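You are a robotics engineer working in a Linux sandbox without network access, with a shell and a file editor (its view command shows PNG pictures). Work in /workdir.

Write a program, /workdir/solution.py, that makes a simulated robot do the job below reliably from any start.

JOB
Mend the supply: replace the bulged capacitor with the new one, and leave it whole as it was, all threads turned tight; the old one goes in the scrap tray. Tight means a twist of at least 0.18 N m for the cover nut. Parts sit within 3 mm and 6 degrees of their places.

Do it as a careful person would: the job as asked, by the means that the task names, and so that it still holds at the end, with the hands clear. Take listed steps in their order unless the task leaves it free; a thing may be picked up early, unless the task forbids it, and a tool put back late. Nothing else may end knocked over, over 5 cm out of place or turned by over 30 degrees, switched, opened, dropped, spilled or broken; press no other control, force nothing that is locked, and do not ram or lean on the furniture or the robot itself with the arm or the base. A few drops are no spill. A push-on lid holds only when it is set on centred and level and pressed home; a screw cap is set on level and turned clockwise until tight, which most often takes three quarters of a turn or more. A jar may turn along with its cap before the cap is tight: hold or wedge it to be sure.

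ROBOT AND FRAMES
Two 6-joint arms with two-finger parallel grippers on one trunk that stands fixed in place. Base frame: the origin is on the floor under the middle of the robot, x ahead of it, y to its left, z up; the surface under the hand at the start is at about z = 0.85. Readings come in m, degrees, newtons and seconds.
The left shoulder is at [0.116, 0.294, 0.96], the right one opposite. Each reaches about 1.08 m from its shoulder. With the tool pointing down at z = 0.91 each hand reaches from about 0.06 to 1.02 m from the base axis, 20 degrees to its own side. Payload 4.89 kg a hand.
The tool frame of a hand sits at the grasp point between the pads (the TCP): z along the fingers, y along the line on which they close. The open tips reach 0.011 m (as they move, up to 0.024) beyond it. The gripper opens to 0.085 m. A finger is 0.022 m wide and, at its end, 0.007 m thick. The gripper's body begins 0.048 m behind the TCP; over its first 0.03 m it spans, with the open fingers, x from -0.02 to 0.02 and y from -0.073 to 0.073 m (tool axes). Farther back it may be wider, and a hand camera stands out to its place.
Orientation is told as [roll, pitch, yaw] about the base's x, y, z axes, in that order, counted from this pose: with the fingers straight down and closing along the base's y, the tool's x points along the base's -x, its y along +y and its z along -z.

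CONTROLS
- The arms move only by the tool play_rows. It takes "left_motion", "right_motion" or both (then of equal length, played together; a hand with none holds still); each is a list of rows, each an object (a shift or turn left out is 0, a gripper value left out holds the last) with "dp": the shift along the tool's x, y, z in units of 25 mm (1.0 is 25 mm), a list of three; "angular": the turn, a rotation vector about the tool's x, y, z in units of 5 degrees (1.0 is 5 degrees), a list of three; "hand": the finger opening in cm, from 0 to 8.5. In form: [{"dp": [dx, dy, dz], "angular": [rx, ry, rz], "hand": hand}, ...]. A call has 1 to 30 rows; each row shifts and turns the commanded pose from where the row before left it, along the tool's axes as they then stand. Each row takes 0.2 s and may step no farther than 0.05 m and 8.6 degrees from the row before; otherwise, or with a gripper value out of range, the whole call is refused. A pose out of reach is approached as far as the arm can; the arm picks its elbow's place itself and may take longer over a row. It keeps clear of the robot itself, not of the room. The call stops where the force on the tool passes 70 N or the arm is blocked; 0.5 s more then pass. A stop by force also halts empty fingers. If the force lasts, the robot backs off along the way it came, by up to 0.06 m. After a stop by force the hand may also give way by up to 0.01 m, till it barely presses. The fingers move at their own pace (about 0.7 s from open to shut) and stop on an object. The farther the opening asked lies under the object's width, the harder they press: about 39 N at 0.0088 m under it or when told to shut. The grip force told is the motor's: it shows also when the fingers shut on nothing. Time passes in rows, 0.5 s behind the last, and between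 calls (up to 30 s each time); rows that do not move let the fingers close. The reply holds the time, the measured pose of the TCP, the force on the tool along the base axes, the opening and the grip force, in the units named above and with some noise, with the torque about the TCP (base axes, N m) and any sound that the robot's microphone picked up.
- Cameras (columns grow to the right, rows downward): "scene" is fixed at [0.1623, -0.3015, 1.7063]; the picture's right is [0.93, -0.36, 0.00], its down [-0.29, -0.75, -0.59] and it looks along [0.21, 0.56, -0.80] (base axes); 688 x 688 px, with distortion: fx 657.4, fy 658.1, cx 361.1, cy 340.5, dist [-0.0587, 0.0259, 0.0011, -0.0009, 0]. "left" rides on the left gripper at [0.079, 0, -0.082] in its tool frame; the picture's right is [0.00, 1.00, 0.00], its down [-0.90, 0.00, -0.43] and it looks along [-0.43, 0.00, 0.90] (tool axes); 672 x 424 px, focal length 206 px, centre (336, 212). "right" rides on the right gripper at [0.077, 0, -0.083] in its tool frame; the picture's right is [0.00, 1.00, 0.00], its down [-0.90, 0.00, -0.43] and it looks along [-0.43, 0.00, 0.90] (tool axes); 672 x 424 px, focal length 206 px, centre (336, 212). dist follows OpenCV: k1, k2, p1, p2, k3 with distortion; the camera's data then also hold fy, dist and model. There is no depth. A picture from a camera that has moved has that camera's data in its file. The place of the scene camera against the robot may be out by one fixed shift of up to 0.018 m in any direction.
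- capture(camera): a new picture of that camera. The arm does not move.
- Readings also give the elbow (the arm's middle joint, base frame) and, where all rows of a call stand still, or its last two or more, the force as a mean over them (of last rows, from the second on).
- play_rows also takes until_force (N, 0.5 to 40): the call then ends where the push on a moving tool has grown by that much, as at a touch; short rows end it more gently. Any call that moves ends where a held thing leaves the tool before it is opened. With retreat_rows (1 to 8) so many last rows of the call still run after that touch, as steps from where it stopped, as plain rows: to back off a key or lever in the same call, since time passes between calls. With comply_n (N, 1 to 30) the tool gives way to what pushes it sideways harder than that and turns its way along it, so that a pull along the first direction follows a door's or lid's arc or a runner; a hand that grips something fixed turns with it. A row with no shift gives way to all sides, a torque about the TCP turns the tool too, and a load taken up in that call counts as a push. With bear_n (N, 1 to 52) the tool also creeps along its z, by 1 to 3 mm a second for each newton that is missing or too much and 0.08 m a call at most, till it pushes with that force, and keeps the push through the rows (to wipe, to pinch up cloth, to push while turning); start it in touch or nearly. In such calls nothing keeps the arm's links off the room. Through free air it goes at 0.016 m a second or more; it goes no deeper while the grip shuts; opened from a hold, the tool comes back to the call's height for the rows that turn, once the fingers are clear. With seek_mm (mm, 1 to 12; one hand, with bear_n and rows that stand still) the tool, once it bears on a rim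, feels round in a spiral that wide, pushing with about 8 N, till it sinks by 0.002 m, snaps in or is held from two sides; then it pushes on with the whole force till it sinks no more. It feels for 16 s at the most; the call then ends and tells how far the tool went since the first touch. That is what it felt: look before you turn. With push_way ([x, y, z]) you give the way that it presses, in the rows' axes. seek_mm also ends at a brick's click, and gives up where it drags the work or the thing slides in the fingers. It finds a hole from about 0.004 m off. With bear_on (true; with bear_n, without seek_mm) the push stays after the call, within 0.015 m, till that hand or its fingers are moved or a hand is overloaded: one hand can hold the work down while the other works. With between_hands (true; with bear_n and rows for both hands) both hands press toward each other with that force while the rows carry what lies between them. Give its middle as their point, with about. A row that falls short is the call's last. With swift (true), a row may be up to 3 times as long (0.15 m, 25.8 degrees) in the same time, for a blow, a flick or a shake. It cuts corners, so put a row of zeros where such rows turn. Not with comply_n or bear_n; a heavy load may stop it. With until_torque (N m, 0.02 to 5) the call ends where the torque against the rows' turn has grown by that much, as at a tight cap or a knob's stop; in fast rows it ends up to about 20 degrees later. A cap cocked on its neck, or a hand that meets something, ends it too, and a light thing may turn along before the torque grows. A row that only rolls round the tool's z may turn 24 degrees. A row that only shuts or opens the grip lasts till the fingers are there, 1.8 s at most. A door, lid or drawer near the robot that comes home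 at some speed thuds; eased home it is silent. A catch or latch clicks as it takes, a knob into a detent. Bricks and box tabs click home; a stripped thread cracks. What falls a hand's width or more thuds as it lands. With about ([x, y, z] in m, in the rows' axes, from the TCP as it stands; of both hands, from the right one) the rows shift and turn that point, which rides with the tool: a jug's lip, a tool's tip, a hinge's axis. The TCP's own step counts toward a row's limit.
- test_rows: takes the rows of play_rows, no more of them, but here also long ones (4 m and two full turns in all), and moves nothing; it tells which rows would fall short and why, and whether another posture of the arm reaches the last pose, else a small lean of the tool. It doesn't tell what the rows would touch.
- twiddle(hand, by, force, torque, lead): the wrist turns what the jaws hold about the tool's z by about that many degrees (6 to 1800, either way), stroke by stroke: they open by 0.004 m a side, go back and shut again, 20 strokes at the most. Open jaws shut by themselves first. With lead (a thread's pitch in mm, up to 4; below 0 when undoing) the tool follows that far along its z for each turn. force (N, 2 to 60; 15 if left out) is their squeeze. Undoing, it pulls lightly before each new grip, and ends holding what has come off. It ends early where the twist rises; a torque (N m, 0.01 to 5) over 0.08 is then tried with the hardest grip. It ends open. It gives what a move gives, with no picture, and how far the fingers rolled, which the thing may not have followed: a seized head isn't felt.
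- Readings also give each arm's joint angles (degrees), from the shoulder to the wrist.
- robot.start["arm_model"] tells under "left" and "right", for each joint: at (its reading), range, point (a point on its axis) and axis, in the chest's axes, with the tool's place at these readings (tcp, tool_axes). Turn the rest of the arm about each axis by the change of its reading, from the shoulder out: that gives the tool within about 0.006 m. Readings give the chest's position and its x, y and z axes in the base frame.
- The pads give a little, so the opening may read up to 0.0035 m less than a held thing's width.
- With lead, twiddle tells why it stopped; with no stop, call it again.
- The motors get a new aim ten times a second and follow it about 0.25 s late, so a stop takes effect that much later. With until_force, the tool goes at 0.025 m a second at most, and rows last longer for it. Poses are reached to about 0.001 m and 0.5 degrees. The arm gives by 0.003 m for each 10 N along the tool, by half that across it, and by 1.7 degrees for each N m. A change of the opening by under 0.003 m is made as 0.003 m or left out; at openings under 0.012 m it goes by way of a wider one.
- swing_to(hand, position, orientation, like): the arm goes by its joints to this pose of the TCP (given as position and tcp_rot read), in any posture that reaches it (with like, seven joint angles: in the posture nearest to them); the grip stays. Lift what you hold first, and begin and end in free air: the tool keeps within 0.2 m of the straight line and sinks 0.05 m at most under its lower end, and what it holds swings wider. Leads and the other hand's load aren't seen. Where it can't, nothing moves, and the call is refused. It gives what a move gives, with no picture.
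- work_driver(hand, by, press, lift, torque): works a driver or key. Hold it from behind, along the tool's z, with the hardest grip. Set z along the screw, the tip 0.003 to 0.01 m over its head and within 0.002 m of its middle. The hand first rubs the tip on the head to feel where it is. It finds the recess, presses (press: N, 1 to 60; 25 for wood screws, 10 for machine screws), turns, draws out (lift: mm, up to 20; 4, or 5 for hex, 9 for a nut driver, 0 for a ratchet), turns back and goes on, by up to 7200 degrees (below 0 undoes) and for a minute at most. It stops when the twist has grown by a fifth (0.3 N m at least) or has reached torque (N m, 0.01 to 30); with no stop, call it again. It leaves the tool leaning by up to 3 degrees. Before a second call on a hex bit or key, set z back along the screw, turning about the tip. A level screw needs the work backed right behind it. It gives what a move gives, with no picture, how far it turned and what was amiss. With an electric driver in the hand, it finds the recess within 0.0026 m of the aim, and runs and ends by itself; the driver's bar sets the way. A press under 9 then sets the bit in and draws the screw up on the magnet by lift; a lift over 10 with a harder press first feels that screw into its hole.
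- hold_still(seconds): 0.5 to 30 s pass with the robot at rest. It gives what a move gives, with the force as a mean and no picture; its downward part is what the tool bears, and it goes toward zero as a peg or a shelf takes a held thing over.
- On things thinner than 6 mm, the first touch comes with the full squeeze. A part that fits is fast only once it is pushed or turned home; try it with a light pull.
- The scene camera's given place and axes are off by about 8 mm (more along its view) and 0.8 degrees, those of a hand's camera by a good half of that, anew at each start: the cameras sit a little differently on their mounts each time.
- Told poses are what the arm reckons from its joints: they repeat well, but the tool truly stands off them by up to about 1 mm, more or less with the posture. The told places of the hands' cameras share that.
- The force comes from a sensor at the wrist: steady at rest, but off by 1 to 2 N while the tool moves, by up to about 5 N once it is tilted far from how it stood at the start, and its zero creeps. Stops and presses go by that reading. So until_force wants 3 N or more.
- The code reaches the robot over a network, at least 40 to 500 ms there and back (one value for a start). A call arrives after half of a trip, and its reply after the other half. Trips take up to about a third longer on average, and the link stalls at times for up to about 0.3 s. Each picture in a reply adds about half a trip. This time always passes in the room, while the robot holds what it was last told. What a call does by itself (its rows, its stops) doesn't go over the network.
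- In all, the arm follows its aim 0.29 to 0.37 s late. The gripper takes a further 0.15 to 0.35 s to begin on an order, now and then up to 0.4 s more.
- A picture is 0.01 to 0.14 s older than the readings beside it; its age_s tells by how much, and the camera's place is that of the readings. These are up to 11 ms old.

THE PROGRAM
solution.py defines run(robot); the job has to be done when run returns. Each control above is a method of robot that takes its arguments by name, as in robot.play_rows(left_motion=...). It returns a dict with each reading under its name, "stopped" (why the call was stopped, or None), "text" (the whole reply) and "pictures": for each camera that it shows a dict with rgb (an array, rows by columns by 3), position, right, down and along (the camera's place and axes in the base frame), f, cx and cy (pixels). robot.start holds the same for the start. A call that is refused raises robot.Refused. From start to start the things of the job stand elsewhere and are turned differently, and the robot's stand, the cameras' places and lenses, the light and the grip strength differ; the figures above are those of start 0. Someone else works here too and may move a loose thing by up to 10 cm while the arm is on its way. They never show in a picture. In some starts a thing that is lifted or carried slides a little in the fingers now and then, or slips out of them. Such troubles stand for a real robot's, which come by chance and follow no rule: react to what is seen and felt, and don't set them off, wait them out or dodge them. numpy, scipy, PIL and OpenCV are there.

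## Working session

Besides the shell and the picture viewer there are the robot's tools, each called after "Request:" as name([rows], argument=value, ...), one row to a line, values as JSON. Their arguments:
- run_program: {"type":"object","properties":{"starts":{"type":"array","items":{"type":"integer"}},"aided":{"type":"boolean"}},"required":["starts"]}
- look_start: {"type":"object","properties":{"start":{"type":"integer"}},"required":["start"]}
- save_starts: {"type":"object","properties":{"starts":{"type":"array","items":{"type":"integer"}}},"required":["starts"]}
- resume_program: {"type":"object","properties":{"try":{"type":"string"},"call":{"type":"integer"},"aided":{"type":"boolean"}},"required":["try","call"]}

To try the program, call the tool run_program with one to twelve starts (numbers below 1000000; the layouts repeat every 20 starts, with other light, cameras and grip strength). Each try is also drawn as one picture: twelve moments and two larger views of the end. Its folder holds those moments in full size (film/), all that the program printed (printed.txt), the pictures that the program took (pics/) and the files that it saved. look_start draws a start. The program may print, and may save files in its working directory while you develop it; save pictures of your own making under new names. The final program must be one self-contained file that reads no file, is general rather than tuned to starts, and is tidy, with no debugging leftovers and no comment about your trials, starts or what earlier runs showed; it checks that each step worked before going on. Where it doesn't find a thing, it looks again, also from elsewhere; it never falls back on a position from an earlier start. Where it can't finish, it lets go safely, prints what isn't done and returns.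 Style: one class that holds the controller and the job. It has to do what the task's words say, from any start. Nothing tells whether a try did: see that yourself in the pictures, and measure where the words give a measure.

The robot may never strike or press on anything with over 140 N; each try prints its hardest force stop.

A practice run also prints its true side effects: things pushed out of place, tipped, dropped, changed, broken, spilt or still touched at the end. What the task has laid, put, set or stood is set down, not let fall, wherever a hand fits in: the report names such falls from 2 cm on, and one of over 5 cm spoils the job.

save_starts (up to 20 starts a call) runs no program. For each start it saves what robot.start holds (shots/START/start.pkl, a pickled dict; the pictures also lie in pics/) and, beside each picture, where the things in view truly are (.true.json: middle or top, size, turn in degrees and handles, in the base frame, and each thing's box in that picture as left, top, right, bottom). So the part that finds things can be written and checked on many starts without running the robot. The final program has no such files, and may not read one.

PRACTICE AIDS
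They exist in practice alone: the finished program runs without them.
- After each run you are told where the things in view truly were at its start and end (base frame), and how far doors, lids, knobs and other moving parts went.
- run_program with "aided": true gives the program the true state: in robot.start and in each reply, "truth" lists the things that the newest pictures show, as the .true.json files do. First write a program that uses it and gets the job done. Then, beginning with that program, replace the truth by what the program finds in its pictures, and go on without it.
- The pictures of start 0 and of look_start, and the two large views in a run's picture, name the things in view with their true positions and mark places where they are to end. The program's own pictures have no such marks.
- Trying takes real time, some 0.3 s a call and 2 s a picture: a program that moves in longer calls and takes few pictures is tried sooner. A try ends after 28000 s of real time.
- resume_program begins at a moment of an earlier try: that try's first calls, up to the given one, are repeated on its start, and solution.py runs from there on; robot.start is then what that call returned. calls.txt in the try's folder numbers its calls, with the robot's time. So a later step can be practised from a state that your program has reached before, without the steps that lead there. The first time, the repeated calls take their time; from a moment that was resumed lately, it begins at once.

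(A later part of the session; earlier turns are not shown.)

```bash
cd /workdir/dev && cat p4_job.py; cat dbg.py; cat build.sh
```

```text
    # Finding the supply

    def at(self, hand, x, y, z):
        """A point of the supply's frame, as this arm reckons it."""
        return apply(self.supply[hand], (x, y, z))

    def easy_yaw(self, hand, position, yaw):
        """Of the two yaws that close the fingers on the same line, the one that suits the wrist."""
        return min((yaw, yaw + 180), key=lambda option: abs(self.wrist(hand, position, option)))

    def find_supply(self):
        height = self.table + COVER_HEIGHT
        views = [self.make_view(hand, self.robot.start["pictures"][hand]) for hand in ("right", "left")]
        label = self.see_label(views[0], height) or self.see_label(views[1], height)
        self.rest("left")
        for x, y in [(0.35, 0.0), (0.5, 0.0), (0.35, -0.25), (0.5, -0.25), (0.35, 0.2), (0.5, 0.2), (0.65, 0.0)]:
            if label is None:
                label = self.see_label(self.look_down_on("right", np.array([x, y, self.table]), 0.38), height)
        if label is None:
            raise RuntimeError("the supply is not to be seen")
        self.rest("right")
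        self.calibrate("left", label.pose[:3, 3])
        self.rest("left")
        self.calibrate("right", label.pose[:3, 3])
        self.table = self.supply["right"][2, 3] - COVER_HEIGHT

    def calibrate(self, hand, middle):
        """See the label from all round; that gives both its place and how the camera sits on the hand."""
        side, sights = SIDE[hand], []
        stations = [((0.05, 0.10, 0.16), 0, 0), ((0.06, 0.0, 0.07), 0, 0), ((0.04, -0.03, 0.08), 0, -30),
                    ((0.04, 0.03, 0.10), 0, 25), ((0.0, 0.05, 0.08), 90, 0), ((0.0, -0.05, 0.08), -90, 0),
                    ((-0.05, 0.0, 0.09), -170, 0)]
        self.mount[hand] = np.eye(4)
        for offset, yaw, lean in stations:
            self.move(hand, tool_pose(middle + np.multiply(offset, (1, side, 1)), yaw * side, (lean * side, 0, 0)))
            view = self.look(hand)
            label = self.see_label(view, middle[2])
            if label:
                sights.append((view, label))
        if len(sights) < 5:
            raise RuntimeError("the label on the cover is not seen well")
        guess = sights[0][1].pose

        def misses(x):
            corners = apply(guess @ frame(x[6:9], x[9] * UP), rectangle(LABEL))
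            for view, _ in sights:
                view.pose = view.told @ frame(x[:3], x[3:6])
            return np.concatenate([(project(view, corners) - label.corners).ravel() for view, label in sights])

        scale = [0.001] * 3 + [0.5] * 3 + [0.001] * 3 + [0.5]
        fit = least_squares(misses, np.zeros(10), x_scale=scale, loss="soft_l1", f_scale=0.4)
        if np.median(np.abs(fit.fun)) > 0.5:
            raise RuntimeError("the views of the label do not agree")
        self.mount[hand] = frame(fit.x[:3], fit.x[3:6])
        self.supply[hand] = guess @ frame(fit.x[6:9], fit.x[9] * UP)

    def choose_place(self, name, half):
        """Find a free place on the table to the right of the supply."""
        view = self.look_down_on("right", self.at("right", -0.02, -0.27, -COVER_HEIGHT), 0.36,
                                 opening=None if self.held["right"] else 0.085)
        self.places[name] = self.free_spot(view, half)

    def set_down(self, hand, goal, margin=0.012):
        """Carry what a hand holds to a pose, and let go once it rests there."""
        self.travel(hand, raised(goal, 0.035), height=0.12)
        if self.lower(hand, goal, beyond=0.008) > 0.0125:
            raise RuntimeError(f"something is in the way of the {self.held[hand][0]}")
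        self.release(hand, margin)
        self.rise(hand, CLEAR)

    # The nuts

    def nut_grip(self, bottom, wrist):
        """The pose that takes a nut standing on this point."""
        return tool_pose(bottom + (TIP + 0.002) * UP, self.heading("right", bottom) + wrist)

    def nut_bottom(self, name):
        """Where the underside of a nut is while it is on its thread."""
        return self.at("right", 0, STUDS[name], np.clip(self.turns[name] * NUT_PITCH, 0, NUT_START))

    def twist(self, name, angle, rate=24.0, **limits):
        """Turn a nut clockwise by an angle. True if that was stopped."""
        hand, count = "right", max(int(np.ceil(abs(angle) / rate)), 1)
        before = self.state[hand + "_joint angles"][-1]
        stopped = self.play(hand, [{"angular": [0, 0, angle / count / 5]}] * count, **limits)
        self.turns[name] -= np.sign(angle) * abs(self.state[hand + "_joint angles"][-1] - before) / 360
        return stopped

    def regrip(self, name, wrist):
        """Open round a nut, wind the wrist back and take the nut again."""
        hand, bottom = "right", self.nut_bottom(name)
        self.held[hand] = None
        now = self.wrist(hand, bottom, yaw_and_lean(self.aim[hand])[0])
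        count = max(int(np.ceil(abs(now - wrist) / 24)), 1)
        self.play(hand, [{"hand": 3.6}] + self.rows_to(hand, self.nut_grip(bottom, now), 0.003)
                  + [{"angular": [0, 0, (now - wrist) / count / 5]}] * count)
        self.grasp(hand, name, 2 * NUT_RADIUS)

    def grip_on_stud(self, name, wrist):
        """Take hold of the nut on a stud. False if there is none."""
        hand, bottom = "right", self.nut_bottom(name)
        grip = self.nut_grip(bottom, wrist)
        self.travel(hand, raised(grip, 0.035), opening=0.04)
        if not self.is_nut(self.look(hand), frame(bottom + NUT_HEIGHT * UP)):
            return False
        self.reach(hand, grip, name)
        self.grasp(hand, name, 2 * NUT_RADIUS)
        return True

    def unscrew(self, name):
        hand = "right"
        for _ in range(16):
            self.twist(name, -2 * STROKE)
            if self.turns[name] > 5.5 and not self.feel(hand, raised(self.aim[hand], 0.009), step=0.0015):
                return
            self.regrip(name, -STROKE)
        raise RuntimeError(f"the {name} does not come off")

    def take_off_nut(self, name):
        hand = "right"
        if self.held[hand] or name not in self.places:
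            self.choose_place(name, (0.05, 0.045))
        if not self.held[hand]:
            if not self.grip_on_stud(name, -STROKE):
                return
            self.unscrew(name)
        self.set_down(hand, self.nut_grip(self.places[name], 60))

    def fetch_nut(self, name):
        """Take a nut up from the table."""
        hand, near = "right", self.places[name]
        top = self.search(hand, near, lambda view: self.see_nut(view, near))
        if top is None:
            raise RuntimeError(f"the {name} is not to be seen")
        self.places[name] = bottom = top[:3, 3] - NUT_HEIGHT * UP
        view = self.look_down_on(hand, bottom, 0.2)
        top = self.fit_nut(view, top)
        if top is None:
            raise RuntimeError(f"the {name} is no longer where it was")
        bottom = top[:3, 3] - NUT_HEIGHT * UP
        yaw = max((0, 30, -30, 60, -60, 90), key=lambda option: min(
            *self.gaps(view, frame(bottom + 0.008 * UP, option * UP), NUT_RADIUS), 0.02))
        grip = tool_pose(bottom + (TIP + 0.002) * UP, yaw)
        self.move(hand, raised(grip, 0.035), opening=0.04)
        for _ in range(4):
            self.reach(hand, grip, name)
            top = self.see_bore(self.look(hand), top)
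            if top is None:
                break
            self.note("nut offset", (top - self.tool(hand))[:2, 3] * 1000)
            if np.linalg.norm((top - self.tool(hand))[:2, 3]) < 0.001:
                self.grasp(hand, name, 2 * NUT_RADIUS)
                return
            grip[:2, 3] = top[:2, 3]
            self.move(hand, raised(grip, 0.006))
        raise RuntimeError(f"the {name} is no longer where it was")

    def is_pinned(self, hand):
        """Whether what a hand holds is kept from going sideways, as on a stud."""
        start = raised(self.aim[hand], 0.001)
        self.press(hand, start)
        pinned = all(self.feel(hand, start @ frame((0, side, 0)), step=0.0007) for side in (0.0045, -0.0045))
        self.press(hand, start)
        return pinned

    def set_on_stud(self, name):
        hand = "right"
        goal = self.nut_grip(self.at(hand, 0, STUDS[name], NUT_START), STROKE)
        self.travel(hand, raised(goal, 0.025), height=0.12)
        self.look(hand)
        for shift in spiral(0.002):
            option = goal @ frame(shift)
            self.move(hand, raised(option, self.aim[hand][2, 3] - goal[2, 3] - 0.002))
            high = self.lower(hand, option)
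            self.note("nut high", high, shift)
            if high < 0.0018 or self.is_pinned(hand):
                self.lower(hand, option)
                self.press(hand, raised(self.aim[hand], -0.0008))
                self.turns[name] = NUT_START / NUT_PITCH
                return
            self.move(hand, raised(self.aim[hand], 0.005))
        raise RuntimeError(f"the {name} does not go onto its stud")

    def torque(self):
        """The twist that the right hand bears at rest."""
        readings = [self.robot.hold_still(seconds=0.5)["right_moment"][2] for _ in range(2)]
        self.note("torque", readings)
        return abs(np.mean(readings))

    def tighten(self, name):
        hand, torque = "right", 0.0
        for _ in range(40):
            room = self.wrist(hand, self.nut_bottom(name), yaw_and_lean(self.aim[hand])[0]) + STROKE
            if torque >= 0.06 and room > -15:
                self.twist(name, np.clip((TIGHT + 0.03 - torque) / 0.009, 4, 12), rate=4)
            elif room < 10:
                self.regrip(name, STROKE)
                torque = 0.0
                continue
            elif not self.twist(name, room, until_torque=0.12):
                continue
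            torque = self.torque()
            if torque >= TIGHT:
                return
        raise RuntimeError(f"the {name} does not get tight")

    def put_on_nut(self, name):
        hand = "right"
        if self.held[hand] or not self.grip_on_stud(name, STROKE):
            if not self.held[hand]:
                self.fetch_nut(name)
            self.set_on_stud(name)
        self.tighten(name)
        self.release(hand)
        self.rise(hand, CLEAR)

    # The cover

    def cover_in_view(self, view, guess):
        label = self.see_label(view, guess[2, 3])
        if label is None:
            raise RuntimeError("the cover is not where it should be")
        return self.fit_label(view, label, guess, [0.003, 0.003, 0.003, 3, 0.3, 2])

    def grip_cover(self, pose):
        """Take the cover by its middle, the same way round each time. Gives its pose as seen from there."""
        hand = "right"
        if self.cover_way is None:
            along = bearing(pose[:3, 1])
            self.cover_way = self.easy_yaw(hand, pose[:3, 3], along) - along
        grip = tool_pose(pose[:3, 3] + 0.001 * UP, bearing(pose[:3, 1]) + self.cover_way)
        self.travel(hand, raised(grip, 0.035), opening=0.068)
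        self.reach(hand, grip, "cover")
        seen = self.cover_in_view(self.look(hand), pose)
        if np.linalg.norm(apply(seen, (0, 0.04, 0)) - apply(pose, (0, 0.04, 0))) > 0.007:
            raise RuntimeError("the cover is no longer where it was")
        self.grasp(hand, "cover", COVER[0])
        return seen

    def take_off_cover(self):
        hand = "right"
        if self.held[hand] or self.cover_home is None:
            self.choose_place("cover", (0.07, 0.125))
        if self.cover_home is None:
            self.cover_home = self.grip_cover(self.supply[hand])
            self.move(hand, raised(self.aim[hand], 0.02), step=0.005)
        if self.held[hand]:
            yaw = bearing(self.supply[hand][:3, 1]) + self.cover_way
            self.set_down(hand, tool_pose(self.places["cover"] + (COVER[2] + 0.001) * UP, yaw), 0.02)

    def put_on_cover(self):
        hand = "right"
        if not self.held[hand]:
            label = self.search(hand, self.places["cover"], lambda view: self.see_label(view, self.table + COVER[2]))
            if label is None:
                raise RuntimeError("the cover is not to be seen")
            self.places["cover"] = label.pose[:3, 3] - COVER[2] * UP
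            self.grip_cover(label.pose)
        in_hand = frame(0.001 * UP, (180, 0, 0)) @ frame(turn=(90 - self.cover_way) * UP)
        self.travel(hand, raised(self.cover_home @ np.linalg.inv(in_hand), 0.025), height=0.12)
        for shift in spiral(0.0017):
            view = self.look(hand)
            in_hand = np.linalg.inv(view.tool) @ self.cover_in_view(view, view.tool @ in_hand)
            goal = self.cover_home @ frame(shift) @ np.linalg.inv(in_hand)
            self.move(hand, raised(goal, 0.02))
            high = self.lower(hand, goal)
            self.note("cover high", high, shift, show6(in_hand @ frame(turn=(180, 0, 0))))
            if high < 0.0025:
                break
            self.move(hand, raised(goal, 0.025))
        else:
            raise RuntimeError("the cover does not go onto its studs")
        self.release(hand, 0.02)
        self.rise(hand, CLEAR)

    # The capacitors

    def find_socket(self):
        """Tell the bulged capacitor from the sound ones by its stained top."""
        hand = "left"
        self.rest("right")
        view = self.look_down_on(hand, self.at(hand, 0, 0, CAN_TOP), 0.16)
        top = np.r_[circle(0.003, count=12), circle(0.006, count=24), circle(0.009, count=36)]
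        brown = [np.mean(sample(view.yellow / (view.grey + 20), project(view, self.at(hand, 0, y, CAN_TOP) + top)))
                 for y in SOCKETS]
        self.note("brown", brown)
        self.seat = self.supply[hand] @ frame((0, SOCKETS[int(np.argmax(brown))], CAN_TOP))

    def find_tray(self):
        hand = "left"
        tray = self.search(hand, self.places.get("tray", self.at(hand, 0, 0.22, -COVER_HEIGHT)), self.see_tray)
        if tray is None:
            raise RuntimeError("the scrap tray is not to be seen")
        self.places["tray"] = tray[:3, 3] - (0.02, 0, 0)
        return tray

    def scrap_old(self):
        hand = "left"
        if not self.held[hand]:
            self.find_tray()
            middle = self.seat[:3, 3]
            grip = tool_pose(middle - 0.001 * UP, self.easy_yaw(hand, middle, bearing(self.supply[hand][:3, 1])))
            self.travel(hand, raised(grip, 0.04), opening=0.042)
            self.reach(hand, grip, "old capacitor")
            self.grasp(hand, "old capacitor", 2 * CAN_RADIUS)
            self.move(hand, raised(grip, 0.03), step=0.002)
        tray = self.find_tray()
        middle = tray[:3, 3] + (CAN_LENGTH + PIN_LENGTH - 0.001) * UP
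        self.set_down(hand, tool_pose(middle, self.easy_yaw(hand, middle, bearing(tray[:3, 0]))))
        self.look_down_on(hand, self.places["tray"], 0.23)

    def read_polarity(self):
        """Turn the seat's frame toward the white bar beside the empty socket."""
        hand = "left"
        view = self.look_down_on(hand, self.seat[:3, 3] - CAN_LENGTH * UP, 0.16)
        bar = np.array([(0.0115, y, -CAN_LENGTH) for y in np.linspace(-0.009, 0.009, 10)])
        self.seat = max((self.seat @ frame(turn=turn * UP) for turn in (0, 90, 180, 270)),
                        key=lambda seat: np.median(sample(view.grey, project(view, apply(seat, bar)))))
        self.rest(hand)

    @staticmethod
    def end_blue(view, middle, along):
        """How blue the end face of a lying capacitor is: the one with the pins is blue, the top is not."""
        end = frame(middle, along * UP) @ frame((CAN_LENGTH / 2, 0, 0), (0, 90, 0))
        face = apply(end, np.r_[circle(0.004, count=12), circle(0.0075, count=24)])
        return np.median(sample(view.blue / (view.grey + 20), project(view, face)))

    def locate_new(self):
        """The lying capacitor's frame, with x toward its pins, and a picture of it from above."""
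        hand, name = "right", "new capacitor"
        near = self.places.get(name, self.at(hand, 0, -0.15, -COVER_HEIGHT))
        found = self.search(hand, near, lambda view: self.see_lying(view, near))
        if found is None:
            raise RuntimeError("the new capacitor is not to be seen")
        middle, along = found
        self.places[name] = middle
        yaw = self.easy_yaw(hand, middle, along + 90)
        view = self.look_down_on(hand, middle, 0.2, yaw)
        found = self.see_lying(view, middle)
        if found is None or np.linalg.norm(found[0] - middle) > 0.02:
            raise RuntimeError("the new capacitor is no longer where it was")
        middle, along = found
        ends = [(self.look_down_on(hand, middle + 0.12 * toward(way), 0.2, yaw), way) for way in (along, along + 180)]
        side, along = max(ends, key=lambda end: self.end_blue(end[0], middle, end[1]))
        self.note("blue", [self.end_blue(end[0], middle, end[1]) for end in ends])
        pose = frame(middle, along * UP)
        blue, points = self.blue_points(side, middle, 0.04)
        local = apply(np.linalg.inv(pose), points[blue])
        across = local[(np.abs(local[:, 0] - CAN_LENGTH / 2) < 0.008) & (np.abs(local[:, 1]) < 0.02), 1]
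        if len(across) < 50:
            raise RuntimeError("the new capacitor is no longer where it was")
        self.note("across", across.min(), across.max())
        return pose @ frame((0, (across.min() + across.max()) / 2, 0)), view

    def pick_new(self):
        """Take the lying capacitor by its pin end."""
        hand = "right"
        for _ in range(3):
            can, view = self.locate_new()
            origin = can @ frame((CAN_LENGTH / 2 - CAN_GRIP, 0, 0))
            gaps = self.gaps(view, origin, CAN_RADIUS)
            away = can[:3, 1] * np.sign(gaps[0] - gaps[1])
            self.note("gaps", gaps, can[:3, 3], bearing(can[:3, 0]))
            if min(gaps) >= 0.009 or max(gaps) < 0.022 or (can[:3, 3] + 0.02 * away)[0] < self.edge + 0.015:
                break
            self.roll_aside(can[:3, 3], away)
        room = np.clip((gaps - 0.008) / 2, 0.0015, 0.01)
        position = apply(origin, (0, (room[0] - room[1]) / 2, TIP + 0.003 - CAN_RADIUS))
        wrist = np.clip(self.wrist(hand, position, bearing(-can[:3, 0])), -172, 172)
        grip = tool_pose(position, self.heading(hand, position) + wrist)
        self.move(hand, raised(grip, 0.08), opening=2 * CAN_RADIUS + room.sum())
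        self.move(hand, raised(grip, 0.04))
        blue = self.end_blue(self.look(hand), can[:3, 3], bearing(can[:3, 0]))
        self.note("hover blue", blue)
        if blue < 0.1:
            raise RuntimeError("the new capacitor is no longer where it was")
        if self.feel(hand, grip, step=0.002):
            self.note("blocked", self.tool(hand)[2, 3] - grip[2, 3])
            if self.tool(hand)[2, 3] > grip[2, 3] + 0.005:
                raise RuntimeError("something is in the way of the new capacitor")
            self.move(hand, raised(self.aim[hand], 0.001))
        self.grasp(hand, "new capacitor", 2 * CAN_RADIUS)

    def roll_aside(self, middle, away):
        """Roll the lying capacitor under the shut fingertips, to make room for a finger."""
        hand = "right"
        start = tool_pose(middle - 0.006 * away + (CAN_RADIUS + TIP) * UP, self.easy_yaw(hand, middle, bearing(away)))
        self.travel(hand, raised(start, 0.03), opening=0)
        if abs(self.lower(hand, start)) < 0.003:
            pressed = raised(self.tool(hand), -0.001)
            self.press(hand, pressed)
            self.press(hand, frame(0.026 * away) @ pressed)
        self.move(hand, raised(self.aim[hand], 0.01), step=0.002)

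    def lay_down_new(self):
        self.choose_place("new capacitor", (0.055, 0.045))
        self.set_down("right", tool_pose(self.places["new capacitor"] + (TIP + 0.003) * UP, 0))

    def meeting_place(self):
        return self.at("right", 0.0, -0.24, 0.08 - COVER_HEIGHT)

    def hand_over(self):
        """Pass the capacitor to the left hand, which takes it by its top."""
        place = self.meeting_place()
        self.rise("right", 0.12)
        self.move("right", tool_pose(place + 0.04 * UP, 90))
        self.move("right", tool_pose(place, 90, (45, 0, 0)))
        can = self.tool("right") @ frame((CAN_GRIP - CAN_LENGTH, 0, TIP + 0.003 - CAN_RADIUS), (0, -90, 0))
        grip = tool_pose(apply(can, TOP_GRIP * UP), 0, (-45, 0, 0))
        self.move("left", grip @ frame(-0.15 * UP), opening=0.05)
        self.move("left", grip @ frame(-0.045 * UP))
        seen = self.fit_new(self.look("left"), can, [0.002, 0.002, 0.002, 2, 2, 0.01], 0.012)
        if seen is None:
            raise RuntimeError("the new capacitor is not seen in the right hand")
        self.note("in right", show6(np.linalg.inv(can) @ seen))
        stripe = np.linalg.inv(grip) @ seen
        wrist = self.wrist("left", self.seat[:3, 3], yaw_and_lean(self.seat @ np.linalg.inv(stripe))[0])
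        grip = tool_pose(apply(seen, TOP_GRIP * UP), np.clip(wrist, -160, 160) - wrist, (-45, 0, 0))
        self.reach("left", grip, "new capacitor")
        self.look("left")
        self.grasp("left", "new capacitor", 2 * CAN_RADIUS)
        self.release("right", 0.02)
        self.move("right", self.aim["right"] @ frame(-0.07 * UP))
        self.rest("right")

    def held_new(self):
        """The frame of the capacitor's top in the left tool's frame."""
        view = self.look("left")
        guess = view.tool @ frame(TOP_GRIP * UP, (180, 0, 0))
        can = self.fit_new(view, guess, [0.002, 0.0005, 0.002, 0.3, 2, 0.01], 0.008)
        if can is None:
            raise RuntimeError("the new capacitor is not seen in the left hand")
        self.note("held", show6(np.linalg.inv(guess) @ can))
        return np.linalg.inv(view.tool) @ can

    def has_slid(self, in_hand):
        view = self.look("left")
        guess = view.tool @ in_hand
        can, (hits,) = self.fit_part(view, [(view.red, circle(DISC_RADIUS))], guess, IN_PLANE, (3, 2, 2))
        self.note("slid", hits, (can - guess)[:3, 3] * 1000)
        return hits < 0.5 or np.linalg.norm((can - guess)[:3, 3]) > 0.0008

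    def plug_in_new(self):
        """Bring the capacitor's pins so far into the socket that it holds against a light pull."""
        hand = "left"
        if self.held[hand]:
            self.travel(hand, tool_pose(self.meeting_place() + 0.05 * UP, 0, (-45, 0, 0)), height=0.15)
        else:
            self.rest(hand)
            if self.held["right"]:
                self.lay_down_new()
            self.pick_new()
            self.hand_over()
        in_hand = self.held_new()
        goal = raised(self.seat @ np.linalg.inv(in_hand), PIN_LENGTH)
        self.travel(hand, raised(goal, 0.012), height=0.15)
        if self.has_slid(in_hand):
            raise RuntimeError("the new capacitor has slid in the fingers")
        self.lower(hand, goal, beyond=0.009)
        self.play(hand, [{}] * 3, bear_n=12, seek_mm=4)
        self.play(hand, [{}] * 8, bear_n=24, comply_n=2)
        self.ease(hand)
        self.note("deep", self.tool(hand)[2, 3] - goal[2, 3])
        if not self.feel(hand, raised(self.aim[hand], 0.005), 3, step=0.0005):
            raise RuntimeError("the new capacitor has not gone into its socket")
        self.look(hand)
        self.release(hand, 0.008)
        self.rise(hand, CLEAR)

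    def press_home_new(self):
        """Press on the capacitor's top with shut fingers until it stands as low as the others."""
        hand, top = "left", self.seat[:3, 3]
        goal = tool_pose(top + TIP * UP, self.easy_yaw(hand, top, bearing(self.seat[:3, 0])))
        self.travel(hand, raised(goal, 0.03), opening=0)
        self.lower(hand, goal)
        for force in (33, 50):
            self.play(hand, [{}] * 8, bear_n=force, comply_n=3)
            high = self.tool(hand)[2, 3] - goal[2, 3]
            self.note("pressed", high)
            if abs(high) < (0.001 if force < 50 else 0.002):
                break
        else:
            raise RuntimeError("the new capacitor does not go home")
        self.ease(hand)
        self.rise(hand, CLEAR)
        self.look_down_on(hand, top, 0.16, opening=0.085)
        self.rest(hand)

    # The whole job

    def note(self, *things):
        pass

    def attempt(self, step, *arguments):
        """Do a step, and begin it anew when something goes wrong. True once it is done."""
        for _ in range(6):
            try:
                step(*arguments)
                return True
            except (RuntimeError, self.robot.Refused) as trouble:
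                print(f"Trouble: {trouble}")
                self.note("TROUBLE", trouble)
            for hand in SIDE:
                try:
                    self.back_off(hand)
                except (RuntimeError, self.robot.Refused) as trouble:
                    print(f"Trouble: {trouble}")
        return False

    def run(self):
        steps = [("find the supply", self.find_supply),
                 ("take off the right nut", self.take_off_nut, "right nut"),
                 ("take off the left nut", self.take_off_nut, "left nut"),
                 ("take off the cover", self.take_off_cover),
                 ("find the bulged capacitor", self.find_socket),
                 ("scrap the old capacitor", self.scrap_old),
                 ("read the socket's polarity", self.read_polarity),
                 ("plug in the new capacitor", self.plug_in_new),
                 ("press it home", self.press_home_new),
                 ("put on the cover", self.put_on_cover),
                 ("tighten the left nut", self.put_on_nut, "left nut"),
                 ("tighten the right nut", self.put_on_nut, "right nut")]
        for index, (name, *step) in enumerate(steps):
            self.note("STEP", name)
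            if not self.attempt(*step):
                print("Not done: " + ", ".join(later[0] for later in steps[index:]))
                return
        self.look_down_on("right", self.at("right", 0, 0, 0), 0.2)
        self.rest("right")
        print("Done.")


def run(robot):
    Mender(robot).run()


# ---- development logging ----
import pickle, traceback, sys, time
np.set_printoptions(precision=4, suppress=True, linewidth=220)
class Spy:
    def __init__(s, robot):
        s.r = robot; s.start = robot.start; s.Refused = robot.Refused; s.n = 0; s.log = open("log.txt", "w"); s.rec = []; s.m = None
    def where(s):
        return ">".join(f.name for f in traceback.extract_stack()[:-2] if f.name not in ("run", "<module>", "<lambda>", "call", "play", "main", "wrapper", "_bootstrap") and "solution" in f.filename)
    def __getattr__(s, name):
        def call(**k):
            o = getattr(s.r, name)(**k); s.n += 1
            h = k.get("camera") or ("left" if "left_motion" in k else "right")
            if name == "capture":
                s.log.write(f"{s.n} PIC {h} {s.where()}\n")
            else:
                x = {a: b for a, b in k.items() if "motion" not in a}
                s.log.write(f"{s.n} t{o['time_s']:.0f} {h[0]} {s.where()} {x} p{o[h+'_position']} r{o[h+'_tcp_rot']} F{o[h+'_force']} M{o[h+'_moment']} w{o[h+'_grip_width']} g{o[h+'_gripper_force']} j7 {o[h+'_joint angles'][6]} {'STOP '+str(o['stopped'])[:60] if o['stopped'] else ''} {o.get('heard') or ''}\n")
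            s.log.flush()
            s.rec.append(dict(n=s.n, name=name, hand=h, where=s.where(), o={a: b for a, b in o.items() if a not in ("pictures",)}))
            return o
        return call
def run(robot):
    spy = Spy(robot); m = Mender(spy); spy.m = m
    def note(*a):
        spy.log.write("NOTE " + " ".join(str(np.round(x, 4)) if isinstance(x, (float, list, np.ndarray)) else str(x) for x in a) + "\n")
    m.note = note
    try:
        m.run()
    except Exception:
        traceback.print_exc(file=sys.stdout)
    keep = {k: v for k, v in m.__dict__.items() if k not in ("robot", "state", "note")}
    pickle.dump(dict(rec=spy.rec, m=keep, truth=robot.start.get("truth")), open("rec.pkl", "wb"))
    spy.log.close()
def show6(T):
    y = bearing(T[:3, 0]); T = T @ frame(turn=-y * UP)
    return np.round(np.r_[T[:3,3]*1e3, Rotation.from_matrix(T[:3,:3]).as_rotvec(degrees=True)[:2], y], 2)
#!/bin/bash
cd /workdir/dev
cat p1_head.py p2_motion.py p3_vision.py p4_job.py > ../solution.py
[ "$1" = dbg ] && cat dbg.py >> ../solution.py
python3 -m py_compile ../solution.py && python3 -m pyflakes ../solution.py 2>/dev/null; wc -l ../solution.py
```

Request:
run_program(starts=[23,24,25,26,40,51], aided=true)

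```text
start 23: the program ran to its end; ended at 1616 s after 995 calls; force stops 0; side effects: none; picture: runs/023_start23/film.png
truly, at the start (base frame, m): capacitor cover middle [0.466, -0.04, 0.908], turned -90.0 degrees; smoothing capacitor middle [0.466, 0.006, 0.89], turned -90.0 degrees; new capacitor middle [0.391, -0.075, 0.862], turned -80.0 degrees; smoothing capacitor middle [0.466, -0.086, 0.89], turned -90.0 degrees; cover nut middle [0.466, 0.042, 0.928], turned -90.0 degrees; cover nut middle [0.466, -0.122, 0.928], turned -90.0 degrees; bulged capacitor middle [0.466, -0.04, 0.89], turned -90.0 degrees; scrap tray top [0.513, 0.139, 0.854], turned -6.0 degrees; tester switch middle [0.655, -0.313, 0.908], slid to 0.0 (shut 0.0, open 0.014); tester start key middle [0.658, -0.265, 0.902], slid to -0.0 (shut 0.0, open 0.002); tester dial middle [0.718, -0.275, 0.909], turned to 0.0 degrees (shut 0.0, open 120.0); tester cover middle [0.664, -0.178, 0.92], turned to -0.0 degrees (shut 0.0, open 100.0); capacitor tester middle [0.71, -0.24, 0.9], turned -90.0 degrees; printer switch middle [0.683, 0.167, 0.913], slid to 0.0 (shut 0.0, open 0.014); print key middle [0.681, 0.235, 0.907], slid to -0.0 (shut 0.0, open 0.002); small foam holder middle [0.489, -0.254, 0.86], turned -79.0 degrees
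truly, at the end (base frame, m): capacitor cover middle [0.466, -0.041, 0.908], turned -90.0 degrees; smoothing capacitor middle [0.466, 0.006, 0.89], turned -90.0 degrees; new capacitor middle [0.466, -0.04, 0.89], turned -90.0 degrees; smoothing capacitor middle [0.466, -0.086, 0.89], turned -90.0 degrees; cover nut middle [0.466, 0.042, 0.928], turned 103.0 degrees; cover nut middle [0.486, -0.337, 0.858], turned -55.0 degrees; bulged capacitor middle [0.532, 0.137, 0.867], turned 84.0 degrees; scrap tray top [0.514, 0.139, 0.854], turned -6.0 degrees; scrap tray middle [0.514, 0.139, 0.863], turned -6.0 degrees; parts scale tare button middle [0.639, -0.055, 0.869], slid to -0.0 (shut 0.0, open 0.002); printer switch middle [0.683, 0.167, 0.913], slid to 0.0 (shut 0.0, open 0.014); parts scale middle [0.725, 0.0, 0.859], turned -90.0 degrees; print key middle [0.681, 0.235, 0.907], slid to -0.0 (shut 0.0, open 0.002); tester cover middle [0.664, -0.178, 0.92], turned to -0.0 degrees (shut 0.0, open 100.0); label printer middle [0.711, 0.2, 0.877], turned -90.0 degrees; small foam holder middle [0.489, -0.254, 0.86], turned -79.0 degrees
truly, parts that move: tester switch slides from 0 (shut) to 14 (open) mm: 0 at the start, 0 to 0 on the way, 0 at the end; tester start key slides from 0 (shut) to 2 (open) mm: -0 at the start, -0 to -0 on the way, -0 at the end; tester dial turns from 0 (shut) to 120 (open) degrees: 0 at the start, 0 to 0 on the way, 0 at the end; tester cover turns from 0 (shut) to 100 (open) degrees: -0 at the start, -0 to -0 on the way, -0 at the end; printer switch slides from 0 (shut) to 14 (open) mm: 0 at the start, 0 to 0 on the way, 0 at the end; print key slides from 0 (shut) to 2 (open) mm: -0 at the start, -0 to -0 on the way, -0 at the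 end; parts scale tare button slides from 0 (shut) to 2 (open) mm: -0 at the start, -0 to -0 on the way, -0 at the end; printer lid turns from 0 (shut) to 100 (open) degrees: -0 at the start, -0 to -0 on the way, -0 at the end
Trouble: the left nut does not get tight
Trouble: the left nut does not get tight
Trouble: the left nut does not get tight
Trouble: the left nut does not get tight
Trouble: the left nut does not get tight
Trouble: the left nut does not get tight
Trouble: the left hand did not get to where it was sent
Not done: tighten the left nut, tighten the right nut

start 24: the program ran to its end; ended at 1461 s after 990 calls; force stops 0; side effects: none; picture: runs/023_start24/film.png
truly, at the start (base frame, m): capacitor cover middle [0.416, -0.04, 0.908], turned -90.0 degrees; new capacitor middle [0.343, -0.178, 0.862], turned -16.0 degrees; cover nut middle [0.416, 0.042, 0.928], turned -90.0 degrees; cover nut middle [0.416, -0.122, 0.928], turned -90.0 degrees; scrap tray top [0.472, 0.145, 0.854], turned -90.0 degrees; tester switch middle [0.605, -0.313, 0.908], slid to 0.0 (shut 0.0, open 0.014); tester start key middle [0.608, -0.265, 0.902], slid to -0.0 (shut 0.0, open 0.002); tester dial middle [0.668, -0.275, 0.909], turned to 0.0 degrees (shut 0.0, open 120.0); tester cover middle [0.614, -0.178, 0.92], turned to -0.0 degrees (shut 0.0, open 100.0); capacitor tester middle [0.66, -0.24, 0.9], turned -90.0 degrees; print key middle [0.631, 0.235, 0.907], slid to -0.0 (shut 0.0, open 0.002); printer switch middle [0.633, 0.167, 0.913], slid to 0.0 (shut 0.0, open 0.014); small foam holder middle [0.501, -0.257, 0.86], turned -77.0 degrees; printer lid middle [0.703, 0.2, 0.908], turned to -0.0 degrees (shut 0.0, open 100.0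); scrap tray middle [0.472, 0.145, 0.863], turned -90.0 degrees; label printer middle [0.661, 0.2, 0.877], turned -90.0 degrees
truly, at the end (base frame, m): capacitor cover middle [0.416, -0.04, 0.908], turned -90.0 degrees; smoothing capacitor middle [0.416, 0.006, 0.89], turned -90.0 degrees; new capacitor middle [0.416, -0.04, 0.89], turned -90.0 degrees; smoothing capacitor middle [0.416, -0.086, 0.89], turned -90.0 degrees; cover nut middle [0.416, 0.042, 0.928], turned 81.0 degrees; cover nut middle [0.411, -0.23, 0.858], turned -45.0 degrees; bulged capacitor middle [0.471, 0.165, 0.867], turned 0.0 degrees; scrap tray top [0.472, 0.145, 0.854], turned -90.0 degrees; scrap tray middle [0.472, 0.145, 0.863], turned -90.0 degrees; parts scale tare button middle [0.589, -0.055, 0.869], slid to -0.0 (shut 0.0, open 0.002); printer switch middle [0.633, 0.167, 0.913], slid to 0.0 (shut 0.0, open 0.014); parts scale middle [0.675, 0.0, 0.859], turned -90.0 degrees; print key middle [0.631, 0.235, 0.907], slid to -0.0 (shut 0.0, open 0.002); tester cover middle [0.614, -0.178, 0.92], turned to -0.0 degrees (shut 0.0, open 100.0); label printer middle [0.661, 0.2, 0.877], turned -90.0 degrees; small foam holder middle [0.501, -0.257, 0.86], turned -77.0 degrees
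truly, parts that move: tester switch slides from 0 (shut) to 14 (open) mm: 0 at the start, 0 to 0 on the way, 0 at the end; tester start key slides from 0 (shut) to 2 (open) mm: -0 at the start, -0 to -0 on the way, -0 at the end; tester dial turns from 0 (shut) to 120 (open) degrees: 0 at the start, 0 to 0 on the way, 0 at the end; tester cover turns from 0 (shut) to 100 (open) degrees: -0 at the start, -0 to -0 on the way, -0 at the end; print key slides from 0 (shut) to 2 (open) mm: -0 at the start, -0 to -0 on the way, -0 at the end; printer switch slides from 0 (shut) to 14 (open) mm: 0 at the start, 0 to 0 on the way, 0 at the end; printer lid turns from 0 (shut) to 100 (open) degrees: -0 at the start, -0 to -0 on the way, -0 at the end; parts scale tare button slides from 0 (shut) to 2 (open) mm: -0 at the start, -0 to -0 on the way, -0 at the end
Trouble: the left nut does not get tight
Trouble: the left nut does not get tight
Trouble: the left nut does not get tight
Trouble: the left nut does not get tight
Trouble: the left nut does not get tight
Trouble: the left nut does not get tight
Trouble: the left hand did not get to where it was sent
Not done: tighten the left nut, tighten the right nut

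start 25: the program ran to its end; ended at 534 s after 268 calls; force stops 0; side effects: tester cover was changed; picture: runs/023_start25/film.png
truly, at the start (base frame, m): capacitor cover middle [0.466, -0.04, 0.908], turned -90.0 degrees; smoothing capacitor middle [0.466, 0.006, 0.89], turned -90.0 degrees; new capacitor middle [0.567, -0.188, 0.862], turned -77.0 degrees; smoothing capacitor middle [0.466, -0.086, 0.89], turned -90.0 degrees; cover nut middle [0.466, 0.042, 0.928], turned -90.0 degrees; cover nut middle [0.466, -0.122, 0.928], turned -90.0 degrees; bulged capacitor middle [0.466, -0.04, 0.89], turned -90.0 degrees; scrap tray top [0.496, 0.161, 0.854], turned -99.0 degrees; small foam holder middle [0.494, -0.248, 0.86], turned -74.0 degrees; tester cover middle [0.664, -0.178, 0.92], turned to -0.0 degrees (shut 0.0, open 100.0); tester start key middle [0.658, -0.265, 0.902], slid to -0.0 (shut 0.0, open 0.002); tester switch middle [0.655, -0.313, 0.908], slid to 0.0 (shut 0.0, open 0.014); printer switch middle [0.683, 0.167, 0.913], slid to 0.0 (shut 0.0, open 0.014); print key middle [0.681, 0.235, 0.907], slid to -0.0 (shut 0.0, open 0.002); scrap tray middle [0.496, 0.161, 0.863], turned -99.0 degrees; tester dial middle [0.718, -0.275, 0.909], turned to 0.0 degrees (shut 0.0, open 120.0)
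truly, at the end (base frame, m): smoothing capacitor middle [0.466, 0.006, 0.89], turned -90.0 degrees; new capacitor middle [0.567, -0.188, 0.862], turned -77.0 degrees; smoothing capacitor middle [0.466, -0.086, 0.89], turned -90.0 degrees; cover nut middle [0.413, -0.322, 0.858], turned -71.0 degrees; cover nut middle [0.484, -0.338, 0.858], turned -54.0 degrees; bulged capacitor middle [0.491, 0.143, 0.867], turned -10.0 degrees; scrap tray top [0.496, 0.16, 0.854], turned -99.0 degrees; tester cover middle [0.672, -0.177, 0.931], turned to 14.6 degrees (shut 0.0, open 100.0); tester start key middle [0.659, -0.264, 0.902], slid to -0.0 (shut 0.0, open 0.002); small foam holder middle [0.494, -0.248, 0.86], turned -74.0 degrees; tester switch middle [0.655, -0.312, 0.908], slid to 0.0 (shut 0.0, open 0.014); tester dial middle [0.719, -0.275, 0.909], turned to 0.0 degrees (shut 0.0, open 120.0); capacitor tester middle [0.711, -0.239, 0.9], turned -91.0 degrees; parts scale tare button middle [0.639, -0.055, 0.869], slid to -0.0 (shut 0.0, open 0.002); parts scale middle [0.725, 0.0, 0.859], turned -90.0 degrees; scrap tray middle [0.496, 0.16, 0.863], turned -99.0 degrees
truly, parts that move: tester cover turns from 0 (shut) to 100 (open) degrees: -0 at the start, -0 to 14.6 on the way, 14.6 at the end; tester start key slides from 0 (shut) to 2 (open) mm: -0 at the start, -0 to -0 on the way, -0 at the end; tester switch slides from 0 (shut) to 14 (open) mm: 0 at the start, 0 to 0 on the way, 0 at the end; printer switch slides from 0 (shut) to 14 (open) mm: 0 at the start, 0 to 0 on the way, 0 at the end; print key slides from 0 (shut) to 2 (open) mm: -0 at the start, -0 to -0 on the way, -0 at the end; tester dial turns from 0 (shut) to 120 (open) degrees: 0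 at the start, 0 to 0 on the way, 0 at the end; parts scale tare button slides from 0 (shut) to 2 (open) mm: -0 at the start, -0 to -0 on the way, -0 at the end; printer lid turns from 0 (shut) to 100 (open) degrees: -0 at the start, -0 to -0 on the way, -0 at the end
Trouble: something is in the way of the new capacitor
Trouble: something is in the way of the new capacitor
Trouble: something is in the way of the new capacitor
Trouble: something is in the way of the new capacitor
Trouble: something is in the way of the new capacitor
Trouble: something is in the way of the new capacitor
Not done: plug in the new capacitor, press it home, put on the cover, tighten the left nut, tighten the right nut

start 26: the program ran to its end; ended at 1580 s after 996 calls; force stops 0; side effects: ps nut1 is still touched; picture: runs/023_start26/film.png
truly, at the start (base frame, m): capacitor cover middle [0.316, 0.06, 0.908], turned -90.0 degrees; smoothing capacitor middle [0.316, 0.106, 0.89], turned -90.0 degrees; new capacitor middle [0.25, -0.042, 0.862], turned -135.0 degrees; smoothing capacitor middle [0.316, 0.014, 0.89], turned -90.0 degrees; cover nut middle [0.316, 0.142, 0.928], turned -90.0 degrees; cover nut middle [0.316, -0.022, 0.928], turned -90.0 degrees; bulged capacitor middle [0.316, 0.06, 0.89], turned -90.0 degrees; scrap tray top [0.358, 0.311, 0.854], turned -114.0 degrees; print key middle [0.531, 0.335, 0.907], slid to -0.0 (shut 0.0, open 0.002); 1000 microfarad 16 volt radial capacitor middle [0.52, 0.475, 0.86], turned 8.0 degrees; 1000 microfarad 16 volt radial capacitor middle [0.52, 0.449, 0.86], turned 16.0 degrees; 1000 microfarad 16 volt radial capacitor middle [0.52, 0.501, 0.86], turned 0.0 degrees; reject tray middle [0.52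, 0.475, 0.861], turned -90.0 degrees; printer switch middle [0.533, 0.267, 0.913], slid to 0.0 (shut 0.0, open 0.014); printer lid middle [0.603, 0.3, 0.908], turned to -0.0 degrees (shut 0.0, open 100.0); tester cover middle [0.514, -0.078, 0.92], turned to -0.0 degrees (shut 0.0, open 100.0)
truly, at the end (base frame, m): capacitor cover middle [0.316, 0.059, 0.908], turned -90.0 degrees; smoothing capacitor middle [0.316, 0.106, 0.89], turned -90.0 degrees; new capacitor middle [0.316, 0.06, 0.89], turned -90.0 degrees; smoothing capacitor middle [0.316, 0.014, 0.89], turned -90.0 degrees; cover nut middle [0.108, 0.06, 0.805], turned 38.0 degrees; cover nut middle [0.316, 0.142, 0.928], turned 118.0 degrees; bulged capacitor middle [0.365, 0.33, 0.867], turned -24.0 degrees; scrap tray top [0.358, 0.312, 0.854], turned -114.0 degrees; scrap tray middle [0.358, 0.312, 0.863], turned -114.0 degrees; parts scale tare button middle [0.489, 0.045, 0.869], slid to -0.0 (shut 0.0, open 0.002); printer switch middle [0.533, 0.267, 0.913], slid to 0.0 (shut 0.0, open 0.014); parts scale middle [0.575, 0.1, 0.859], turned -90.0 degrees; print key middle [0.531, 0.335, 0.907], slid to -0.0 (shut 0.0, open 0.002); tester cover middle [0.514, -0.078, 0.92], turned to -0.0 degrees (shut 0.0, open 100.0); small foam holder middle [0.314, -0.138, 0.86], turned -69.0 degrees; label printer middle [0.561, 0.3, 0.877], turned -90.0 degrees
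truly, parts that move: print key slides from 0 (shut) to 2 (open) mm: -0 at the start, -0 to -0 on the way, -0 at the end; printer switch slides from 0 (shut) to 14 (open) mm: 0 at the start, 0 to 0 on the way, 0 at the end; printer lid turns from 0 (shut) to 100 (open) degrees: -0 at the start, -0 to -0 on the way, -0 at the end; tester cover turns from 0 (shut) to 100 (open) degrees: -0 at the start, -0 to -0 on the way, -0 at the end; parts scale tare button slides from 0 (shut) to 2 (open) mm: -0 at the start, -0 to -0 on the way, -0 at the end; tester start key slides from 0 (shut) to 2 (open) mm: -0 at the start, -0 to -0 on the way, -0 at the end; tester switch slides from 0 (shut) to 14 (open) mm: 0 at the start, 0 to 0 on the way, 0 at the end; tester dial turns from 0 (shut) to 120 (open) degrees: 0 at the start, 0 to 0 on the way, 0 at the end
Trouble: the grip on the left nut failed
Trouble: the left nut does not get tight
Trouble: the left nut does not get tight
Trouble: the left nut does not get tight
Trouble: the left nut does not get tight
Trouble: the left nut does not get tight
Trouble: the left nut does not get tight
Trouble: the left hand did not get to where it was sent
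Not done: tighten the left nut, tighten the right nut

start 40: the program ran to its end; ended at 456 s after 227 calls; force stops 0; side effects: ps new is still touched; picture: runs/023_start40/film.png
truly, at the start (base frame, m): capacitor cover middle [0.366, 0.06, 0.908], turned -90.0 degrees; smoothing capacitor middle [0.366, 0.106, 0.89], turned -90.0 degrees; new capacitor middle [0.284, -0.046, 0.862], turned -28.0 degrees; smoothing capacitor middle [0.366, 0.014, 0.89], turned -90.0 degrees; cover nut middle [0.366, 0.142, 0.928], turned -90.0 degrees; cover nut middle [0.366, -0.022, 0.928], turned -90.0 degrees; bulged capacitor middle [0.366, 0.06, 0.89], turned -90.0 degrees; scrap tray top [0.428, 0.281, 0.854], turned 121.0 degrees; print key middle [0.581, 0.335, 0.907], slid to -0.0 (shut 0.0, open 0.002); printer switch middle [0.583, 0.267, 0.913], slid to 0.0 (shut 0.0, open 0.014); scrap tray middle [0.428, 0.281, 0.863], turned 121.0 degrees; printer lid middle [0.653, 0.3, 0.908], turned to -0.0 degrees (shut 0.0, open 100.0); 1000 microfarad 16 volt radial capacitor middle [0.57, 0.449, 0.86], turned 16.0 degrees; label printer middle [0.611, 0.3, 0.877], turned -90.0 degrees; tester cover middle [0.564, -0.078, 0.92], turned to -0.0 degrees (shut 0.0, open 100.0); 1000 microfarad 16 volt radial capacitor middle [0.57, 0.475, 0.86], turned 8.0 degrees
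truly, at the end (base frame, m): capacitor cover middle [0.363, -0.308, 0.862], turned -90.0 degrees; smoothing capacitor middle [0.366, 0.106, 0.89], turned -90.0 degrees; new capacitor middle [0.367, -0.161, 1.0], turned -90.0 degrees; smoothing capacitor middle [0.366, 0.014, 0.89], turned -90.0 degrees; cover nut middle [0.452, -0.178, 0.858], turned -138.0 degrees; cover nut middle [0.45, -0.118, 0.858], turned -44.0 degrees; bulged capacitor middle [0.419, 0.297, 0.867], turned 31.0 degrees; scrap tray top [0.427, 0.282, 0.854], turned 121.0 degrees; small foam holder middle [0.364, -0.144, 0.86], turned -83.0 degrees; tester start key middle [0.558, -0.165, 0.902], slid to -0.0 (shut 0.0, open 0.002); tester cover middle [0.564, -0.078, 0.92], turned to -0.0 degrees (shut 0.0, open 100.0); tester switch middle [0.555, -0.213, 0.908], slid to 0.0 (shut 0.0, open 0.014); tester dial middle [0.618, -0.175, 0.909], turned to 0.0 degrees (shut 0.0, open 120.0); capacitor tester middle [0.61, -0.14, 0.9], turned -90.0 degrees; parts scale tare button middle [0.539, 0.045, 0.869], slid to -0.0 (shut 0.0, open 0.002); parts scale middle [0.625, 0.1, 0.859], turned -90.0 degrees
truly, parts that move: print key slides from 0 (shut) to 2 (open) mm: -0 at the start, -0 to -0 on the way, -0 at the end; printer switch slides from 0 (shut) to 14 (open) mm: 0 at the start, 0 to 0 on the way, 0 at the end; printer lid turns from 0 (shut) to 100 (open) degrees: -0 at the start, -0 to -0 on the way, -0 at the end; tester cover turns from 0 (shut) to 100 (open) degrees: -0 at the start, -0 to -0 on the way, -0 at the end; parts scale tare button slides from 0 (shut) to 2 (open) mm: -0 at the start, -0 to -0 on the way, -0 at the end; tester start key slides from 0 (shut) to 2 (open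) mm: -0 at the start, -0 to -0 on the way, -0 at the end; tester switch slides from 0 (shut) to 14 (open) mm: 0 at the start, 0 to 0 on the way, 0 at the end; tester dial turns from 0 (shut) to 120 (open) degrees: 0 at the start, 0 to 0 on the way, 0 at the end
Trouble: the new capacitor is not seen in the left hand
Trouble: the new capacitor is not seen in the left hand
Trouble: the new capacitor is not seen in the left hand
Trouble: the new capacitor is not seen in the left hand
Trouble: the new capacitor is not seen in the left hand
Trouble: the new capacitor is not seen in the left hand
Trouble: the right hand did not get to where it was sent
Not done: plug in the new capacitor, press it home, put on the cover, tighten the left nut, tighten the right nut

start 51: the program ran to its end; ended at 1445 s after 1013 calls; force stops 0; side effects: none; picture: runs/023_start51/film.png
truly, at the start (base frame, m): capacitor cover middle [0.366, -0.04, 0.908], turned -90.0 degrees; smoothing capacitor middle [0.366, 0.006, 0.89], turned -90.0 degrees; new capacitor middle [0.345, -0.289, 0.862], turned 31.0 degrees; smoothing capacitor middle [0.366, -0.086, 0.89], turned -90.0 degrees; cover nut middle [0.366, 0.042, 0.928], turned -90.0 degrees; cover nut middle [0.366, -0.122, 0.928], turned -90.0 degrees; bulged capacitor middle [0.366, -0.04, 0.89], turned -90.0 degrees; scrap tray top [0.348, 0.179, 0.854], turned -84.0 degrees; tester dial middle [0.618, -0.275, 0.909], turned to 0.0 degrees (shut 0.0, open 120.0); tester switch middle [0.555, -0.313, 0.908], slid to 0.0 (shut 0.0, open 0.014); tester start key middle [0.558, -0.265, 0.902], slid to -0.0 (shut 0.0, open 0.002); capacitor tester middle [0.61, -0.24, 0.9], turned -90.0 degrees;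 tester cover middle [0.564, -0.178, 0.92], turned to -0.0 degrees (shut 0.0, open 100.0); printer switch middle [0.583, 0.167, 0.913], slid to 0.0 (shut 0.0, open 0.014); print key middle [0.581, 0.235, 0.907], slid to -0.0 (shut 0.0, open 0.002); wooden box lid middle [0.813, -0.531, 0.9], turned to -0.0 degrees (shut 0.0, open 105.0)
truly, at the end (base frame, m): capacitor cover middle [0.365, -0.04, 0.908], turned -90.0 degrees; smoothing capacitor middle [0.366, 0.006, 0.89], turned -90.0 degrees; new capacitor middle [0.366, -0.04, 0.89], turned -90.0 degrees; smoothing capacitor middle [0.366, -0.086, 0.89], turned -90.0 degrees; cover nut middle [0.366, 0.042, 0.928], turned 148.0 degrees; cover nut middle [0.46, -0.221, 0.858], turned -124.0 degrees; bulged capacitor middle [0.35, 0.163, 0.867], turned 6.0 degrees; scrap tray top [0.348, 0.178, 0.854], turned -84.0 degrees; scrap tray middle [0.348, 0.178, 0.863], turned -84.0 degrees; parts scale tare button middle [0.539, -0.055, 0.869], slid to -0.0 (shut 0.0, open 0.002); printer switch middle [0.583, 0.167, 0.913], slid to 0.0 (shut 0.0, open 0.014); parts scale middle [0.625, 0.0, 0.859], turned -90.0 degrees; small foam holder middle [0.364, -0.227, 0.86], turned -122.0 degrees; print key middle [0.581, 0.235, 0.907], slid to -0.0 (shut 0.0, open 0.002); tester cover middle [0.564, -0.178, 0.92], turned to -0.0 degrees (shut 0.0, open 100.0); label printer middle [0.611, 0.2, 0.877], turned -90.0 degrees
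truly, parts that move: tester dial turns from 0 (shut) to 120 (open) degrees: 0 at the start, 0 to 0 on the way, 0 at the end; tester switch slides from 0 (shut) to 14 (open) mm: 0 at the start, 0 to 0 on the way, 0 at the end; tester start key slides from 0 (shut) to 2 (open) mm: -0 at the start, -0 to -0 on the way, -0 at the end; tester cover turns from 0 (shut) to 100 (open) degrees: -0 at the start, -0 to -0 on the way, -0 at the end; printer switch slides from 0 (shut) to 14 (open) mm: 0 at the start, 0 to 0 on the way, 0 at the end; print key slides from 0 (shut) to 2 (open) mm: -0 at the start, -0 to -0 on the way, -0 at the end; wooden box lid turns from 0 (shut) to 105 (open) degrees: -0 at the start, -0 to -0 on the way, -0 at the end; parts scale tare button slides from 0 (shut) to 2 (open) mm: -0 at the start, -0 to -0 on the way, -0 at the end
Trouble: the left nut does not get tight
Trouble: the left nut does not get tight
Trouble: the left nut does not get tight
Trouble: the left nut does not get tight
Trouble: the left nut does not get tight
Trouble: the left nut does not get tight
Trouble: the left hand did not get to where it was sent
Not done: tighten the left nut, tighten the right nut
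```

```bash
cd /workdir/dev; cat lg.py tr.py; grep -n "tighten" ../runs/023_start24/log.txt | head -3; grep -n "STEP\|TROUBLE" ../runs/023_start24/log.txt | head -20
```

```text
import sys,re
f=sys.argv[1]; a=int(sys.argv[2]); b=int(sys.argv[3]); pat=sys.argv[4] if len(sys.argv)>4 else ''
last=0
for l in open(f'/workdir/runs/{f}/log.txt'):
    m=re.match(r'(\d+) ',l)
    if m: last=int(m.group(1))
    if not a<=last<=b or not re.search(pat,l): continue
    l=re.sub(r'p\[(.*?)\]',lambda m:'p '+' '.join('%.1f'%(float(x)*1000) for x in m.group(1).split(',')),l)
    l=re.sub(r' \S*>(\w+>\w+) ',r' \1 ',l); l=re.sub(r" t\d+ "," ",l).replace('{} ','').replace(',','').replace("{'until_",'{').replace("': ",'=')
    l=re.sub(r'stopped in row (\d+) \(\w+ hand\): ',r'\1 ',l); l=re.sub(r' g[\d.]+ j7 \S+','',l).replace('the force on the tool changed','')
    print(l.rstrip())
import sys,subprocess,re
for run in sys.argv[2:]:
    L=subprocess.run(['python3','lg.py',run,'0','9999'],capture_output=True,text=True).stdout.split('\n')
    seen=set()
    for i,l in enumerate(L):
        if 'TROUBLE' in l and l not in seen:
            seen.add(l); print('==',run); print('\n'.join(x[:170] for x in L[i-int(sys.argv[1]):i+1]))
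239:NOTE STEP tighten the left nut
260:236 t496 r attempt>put_on_nut>tighten>twist {'until_torque': 0.12} p[0.4158, 0.0416, 0.9502] r[0.1, 0.1, -104.8] F[-1.7, 3.2, 0.3] M[0.01, -0.02, 0.03] w0.026 g37.8 j7 143.8  
261:237 t500 r attempt>put_on_nut>tighten>regrip {} p[0.4165, 0.0406, 0.9494] r[-0.2, -0.2, -176.9] F[0.1, -0.1, -0.2] M[-0.01, 0.01, 0.0] w0.0364 g0.0 j7 -144.3  
1:NOTE STEP find the supply
34:NOTE STEP take off the right nut
73:NOTE STEP take off the left nut
112:NOTE STEP take off the cover
128:NOTE STEP find the bulged capacitor
134:NOTE STEP scrap the old capacitor
153:NOTE STEP read the socket's polarity
158:NOTE STEP plug in the new capacitor
207:NOTE STEP press it home
221:NOTE STEP put on the cover
239:NOTE STEP tighten the left nut
383:NOTE TROUBLE the left nut does not get tight
555:NOTE TROUBLE the left nut does not get tight
725:NOTE TROUBLE the left nut does not get tight
895:NOTE TROUBLE the left nut does not get tight
1065:NOTE TROUBLE the left nut does not get tight
1235:NOTE TROUBLE the left nut does not get tight
```

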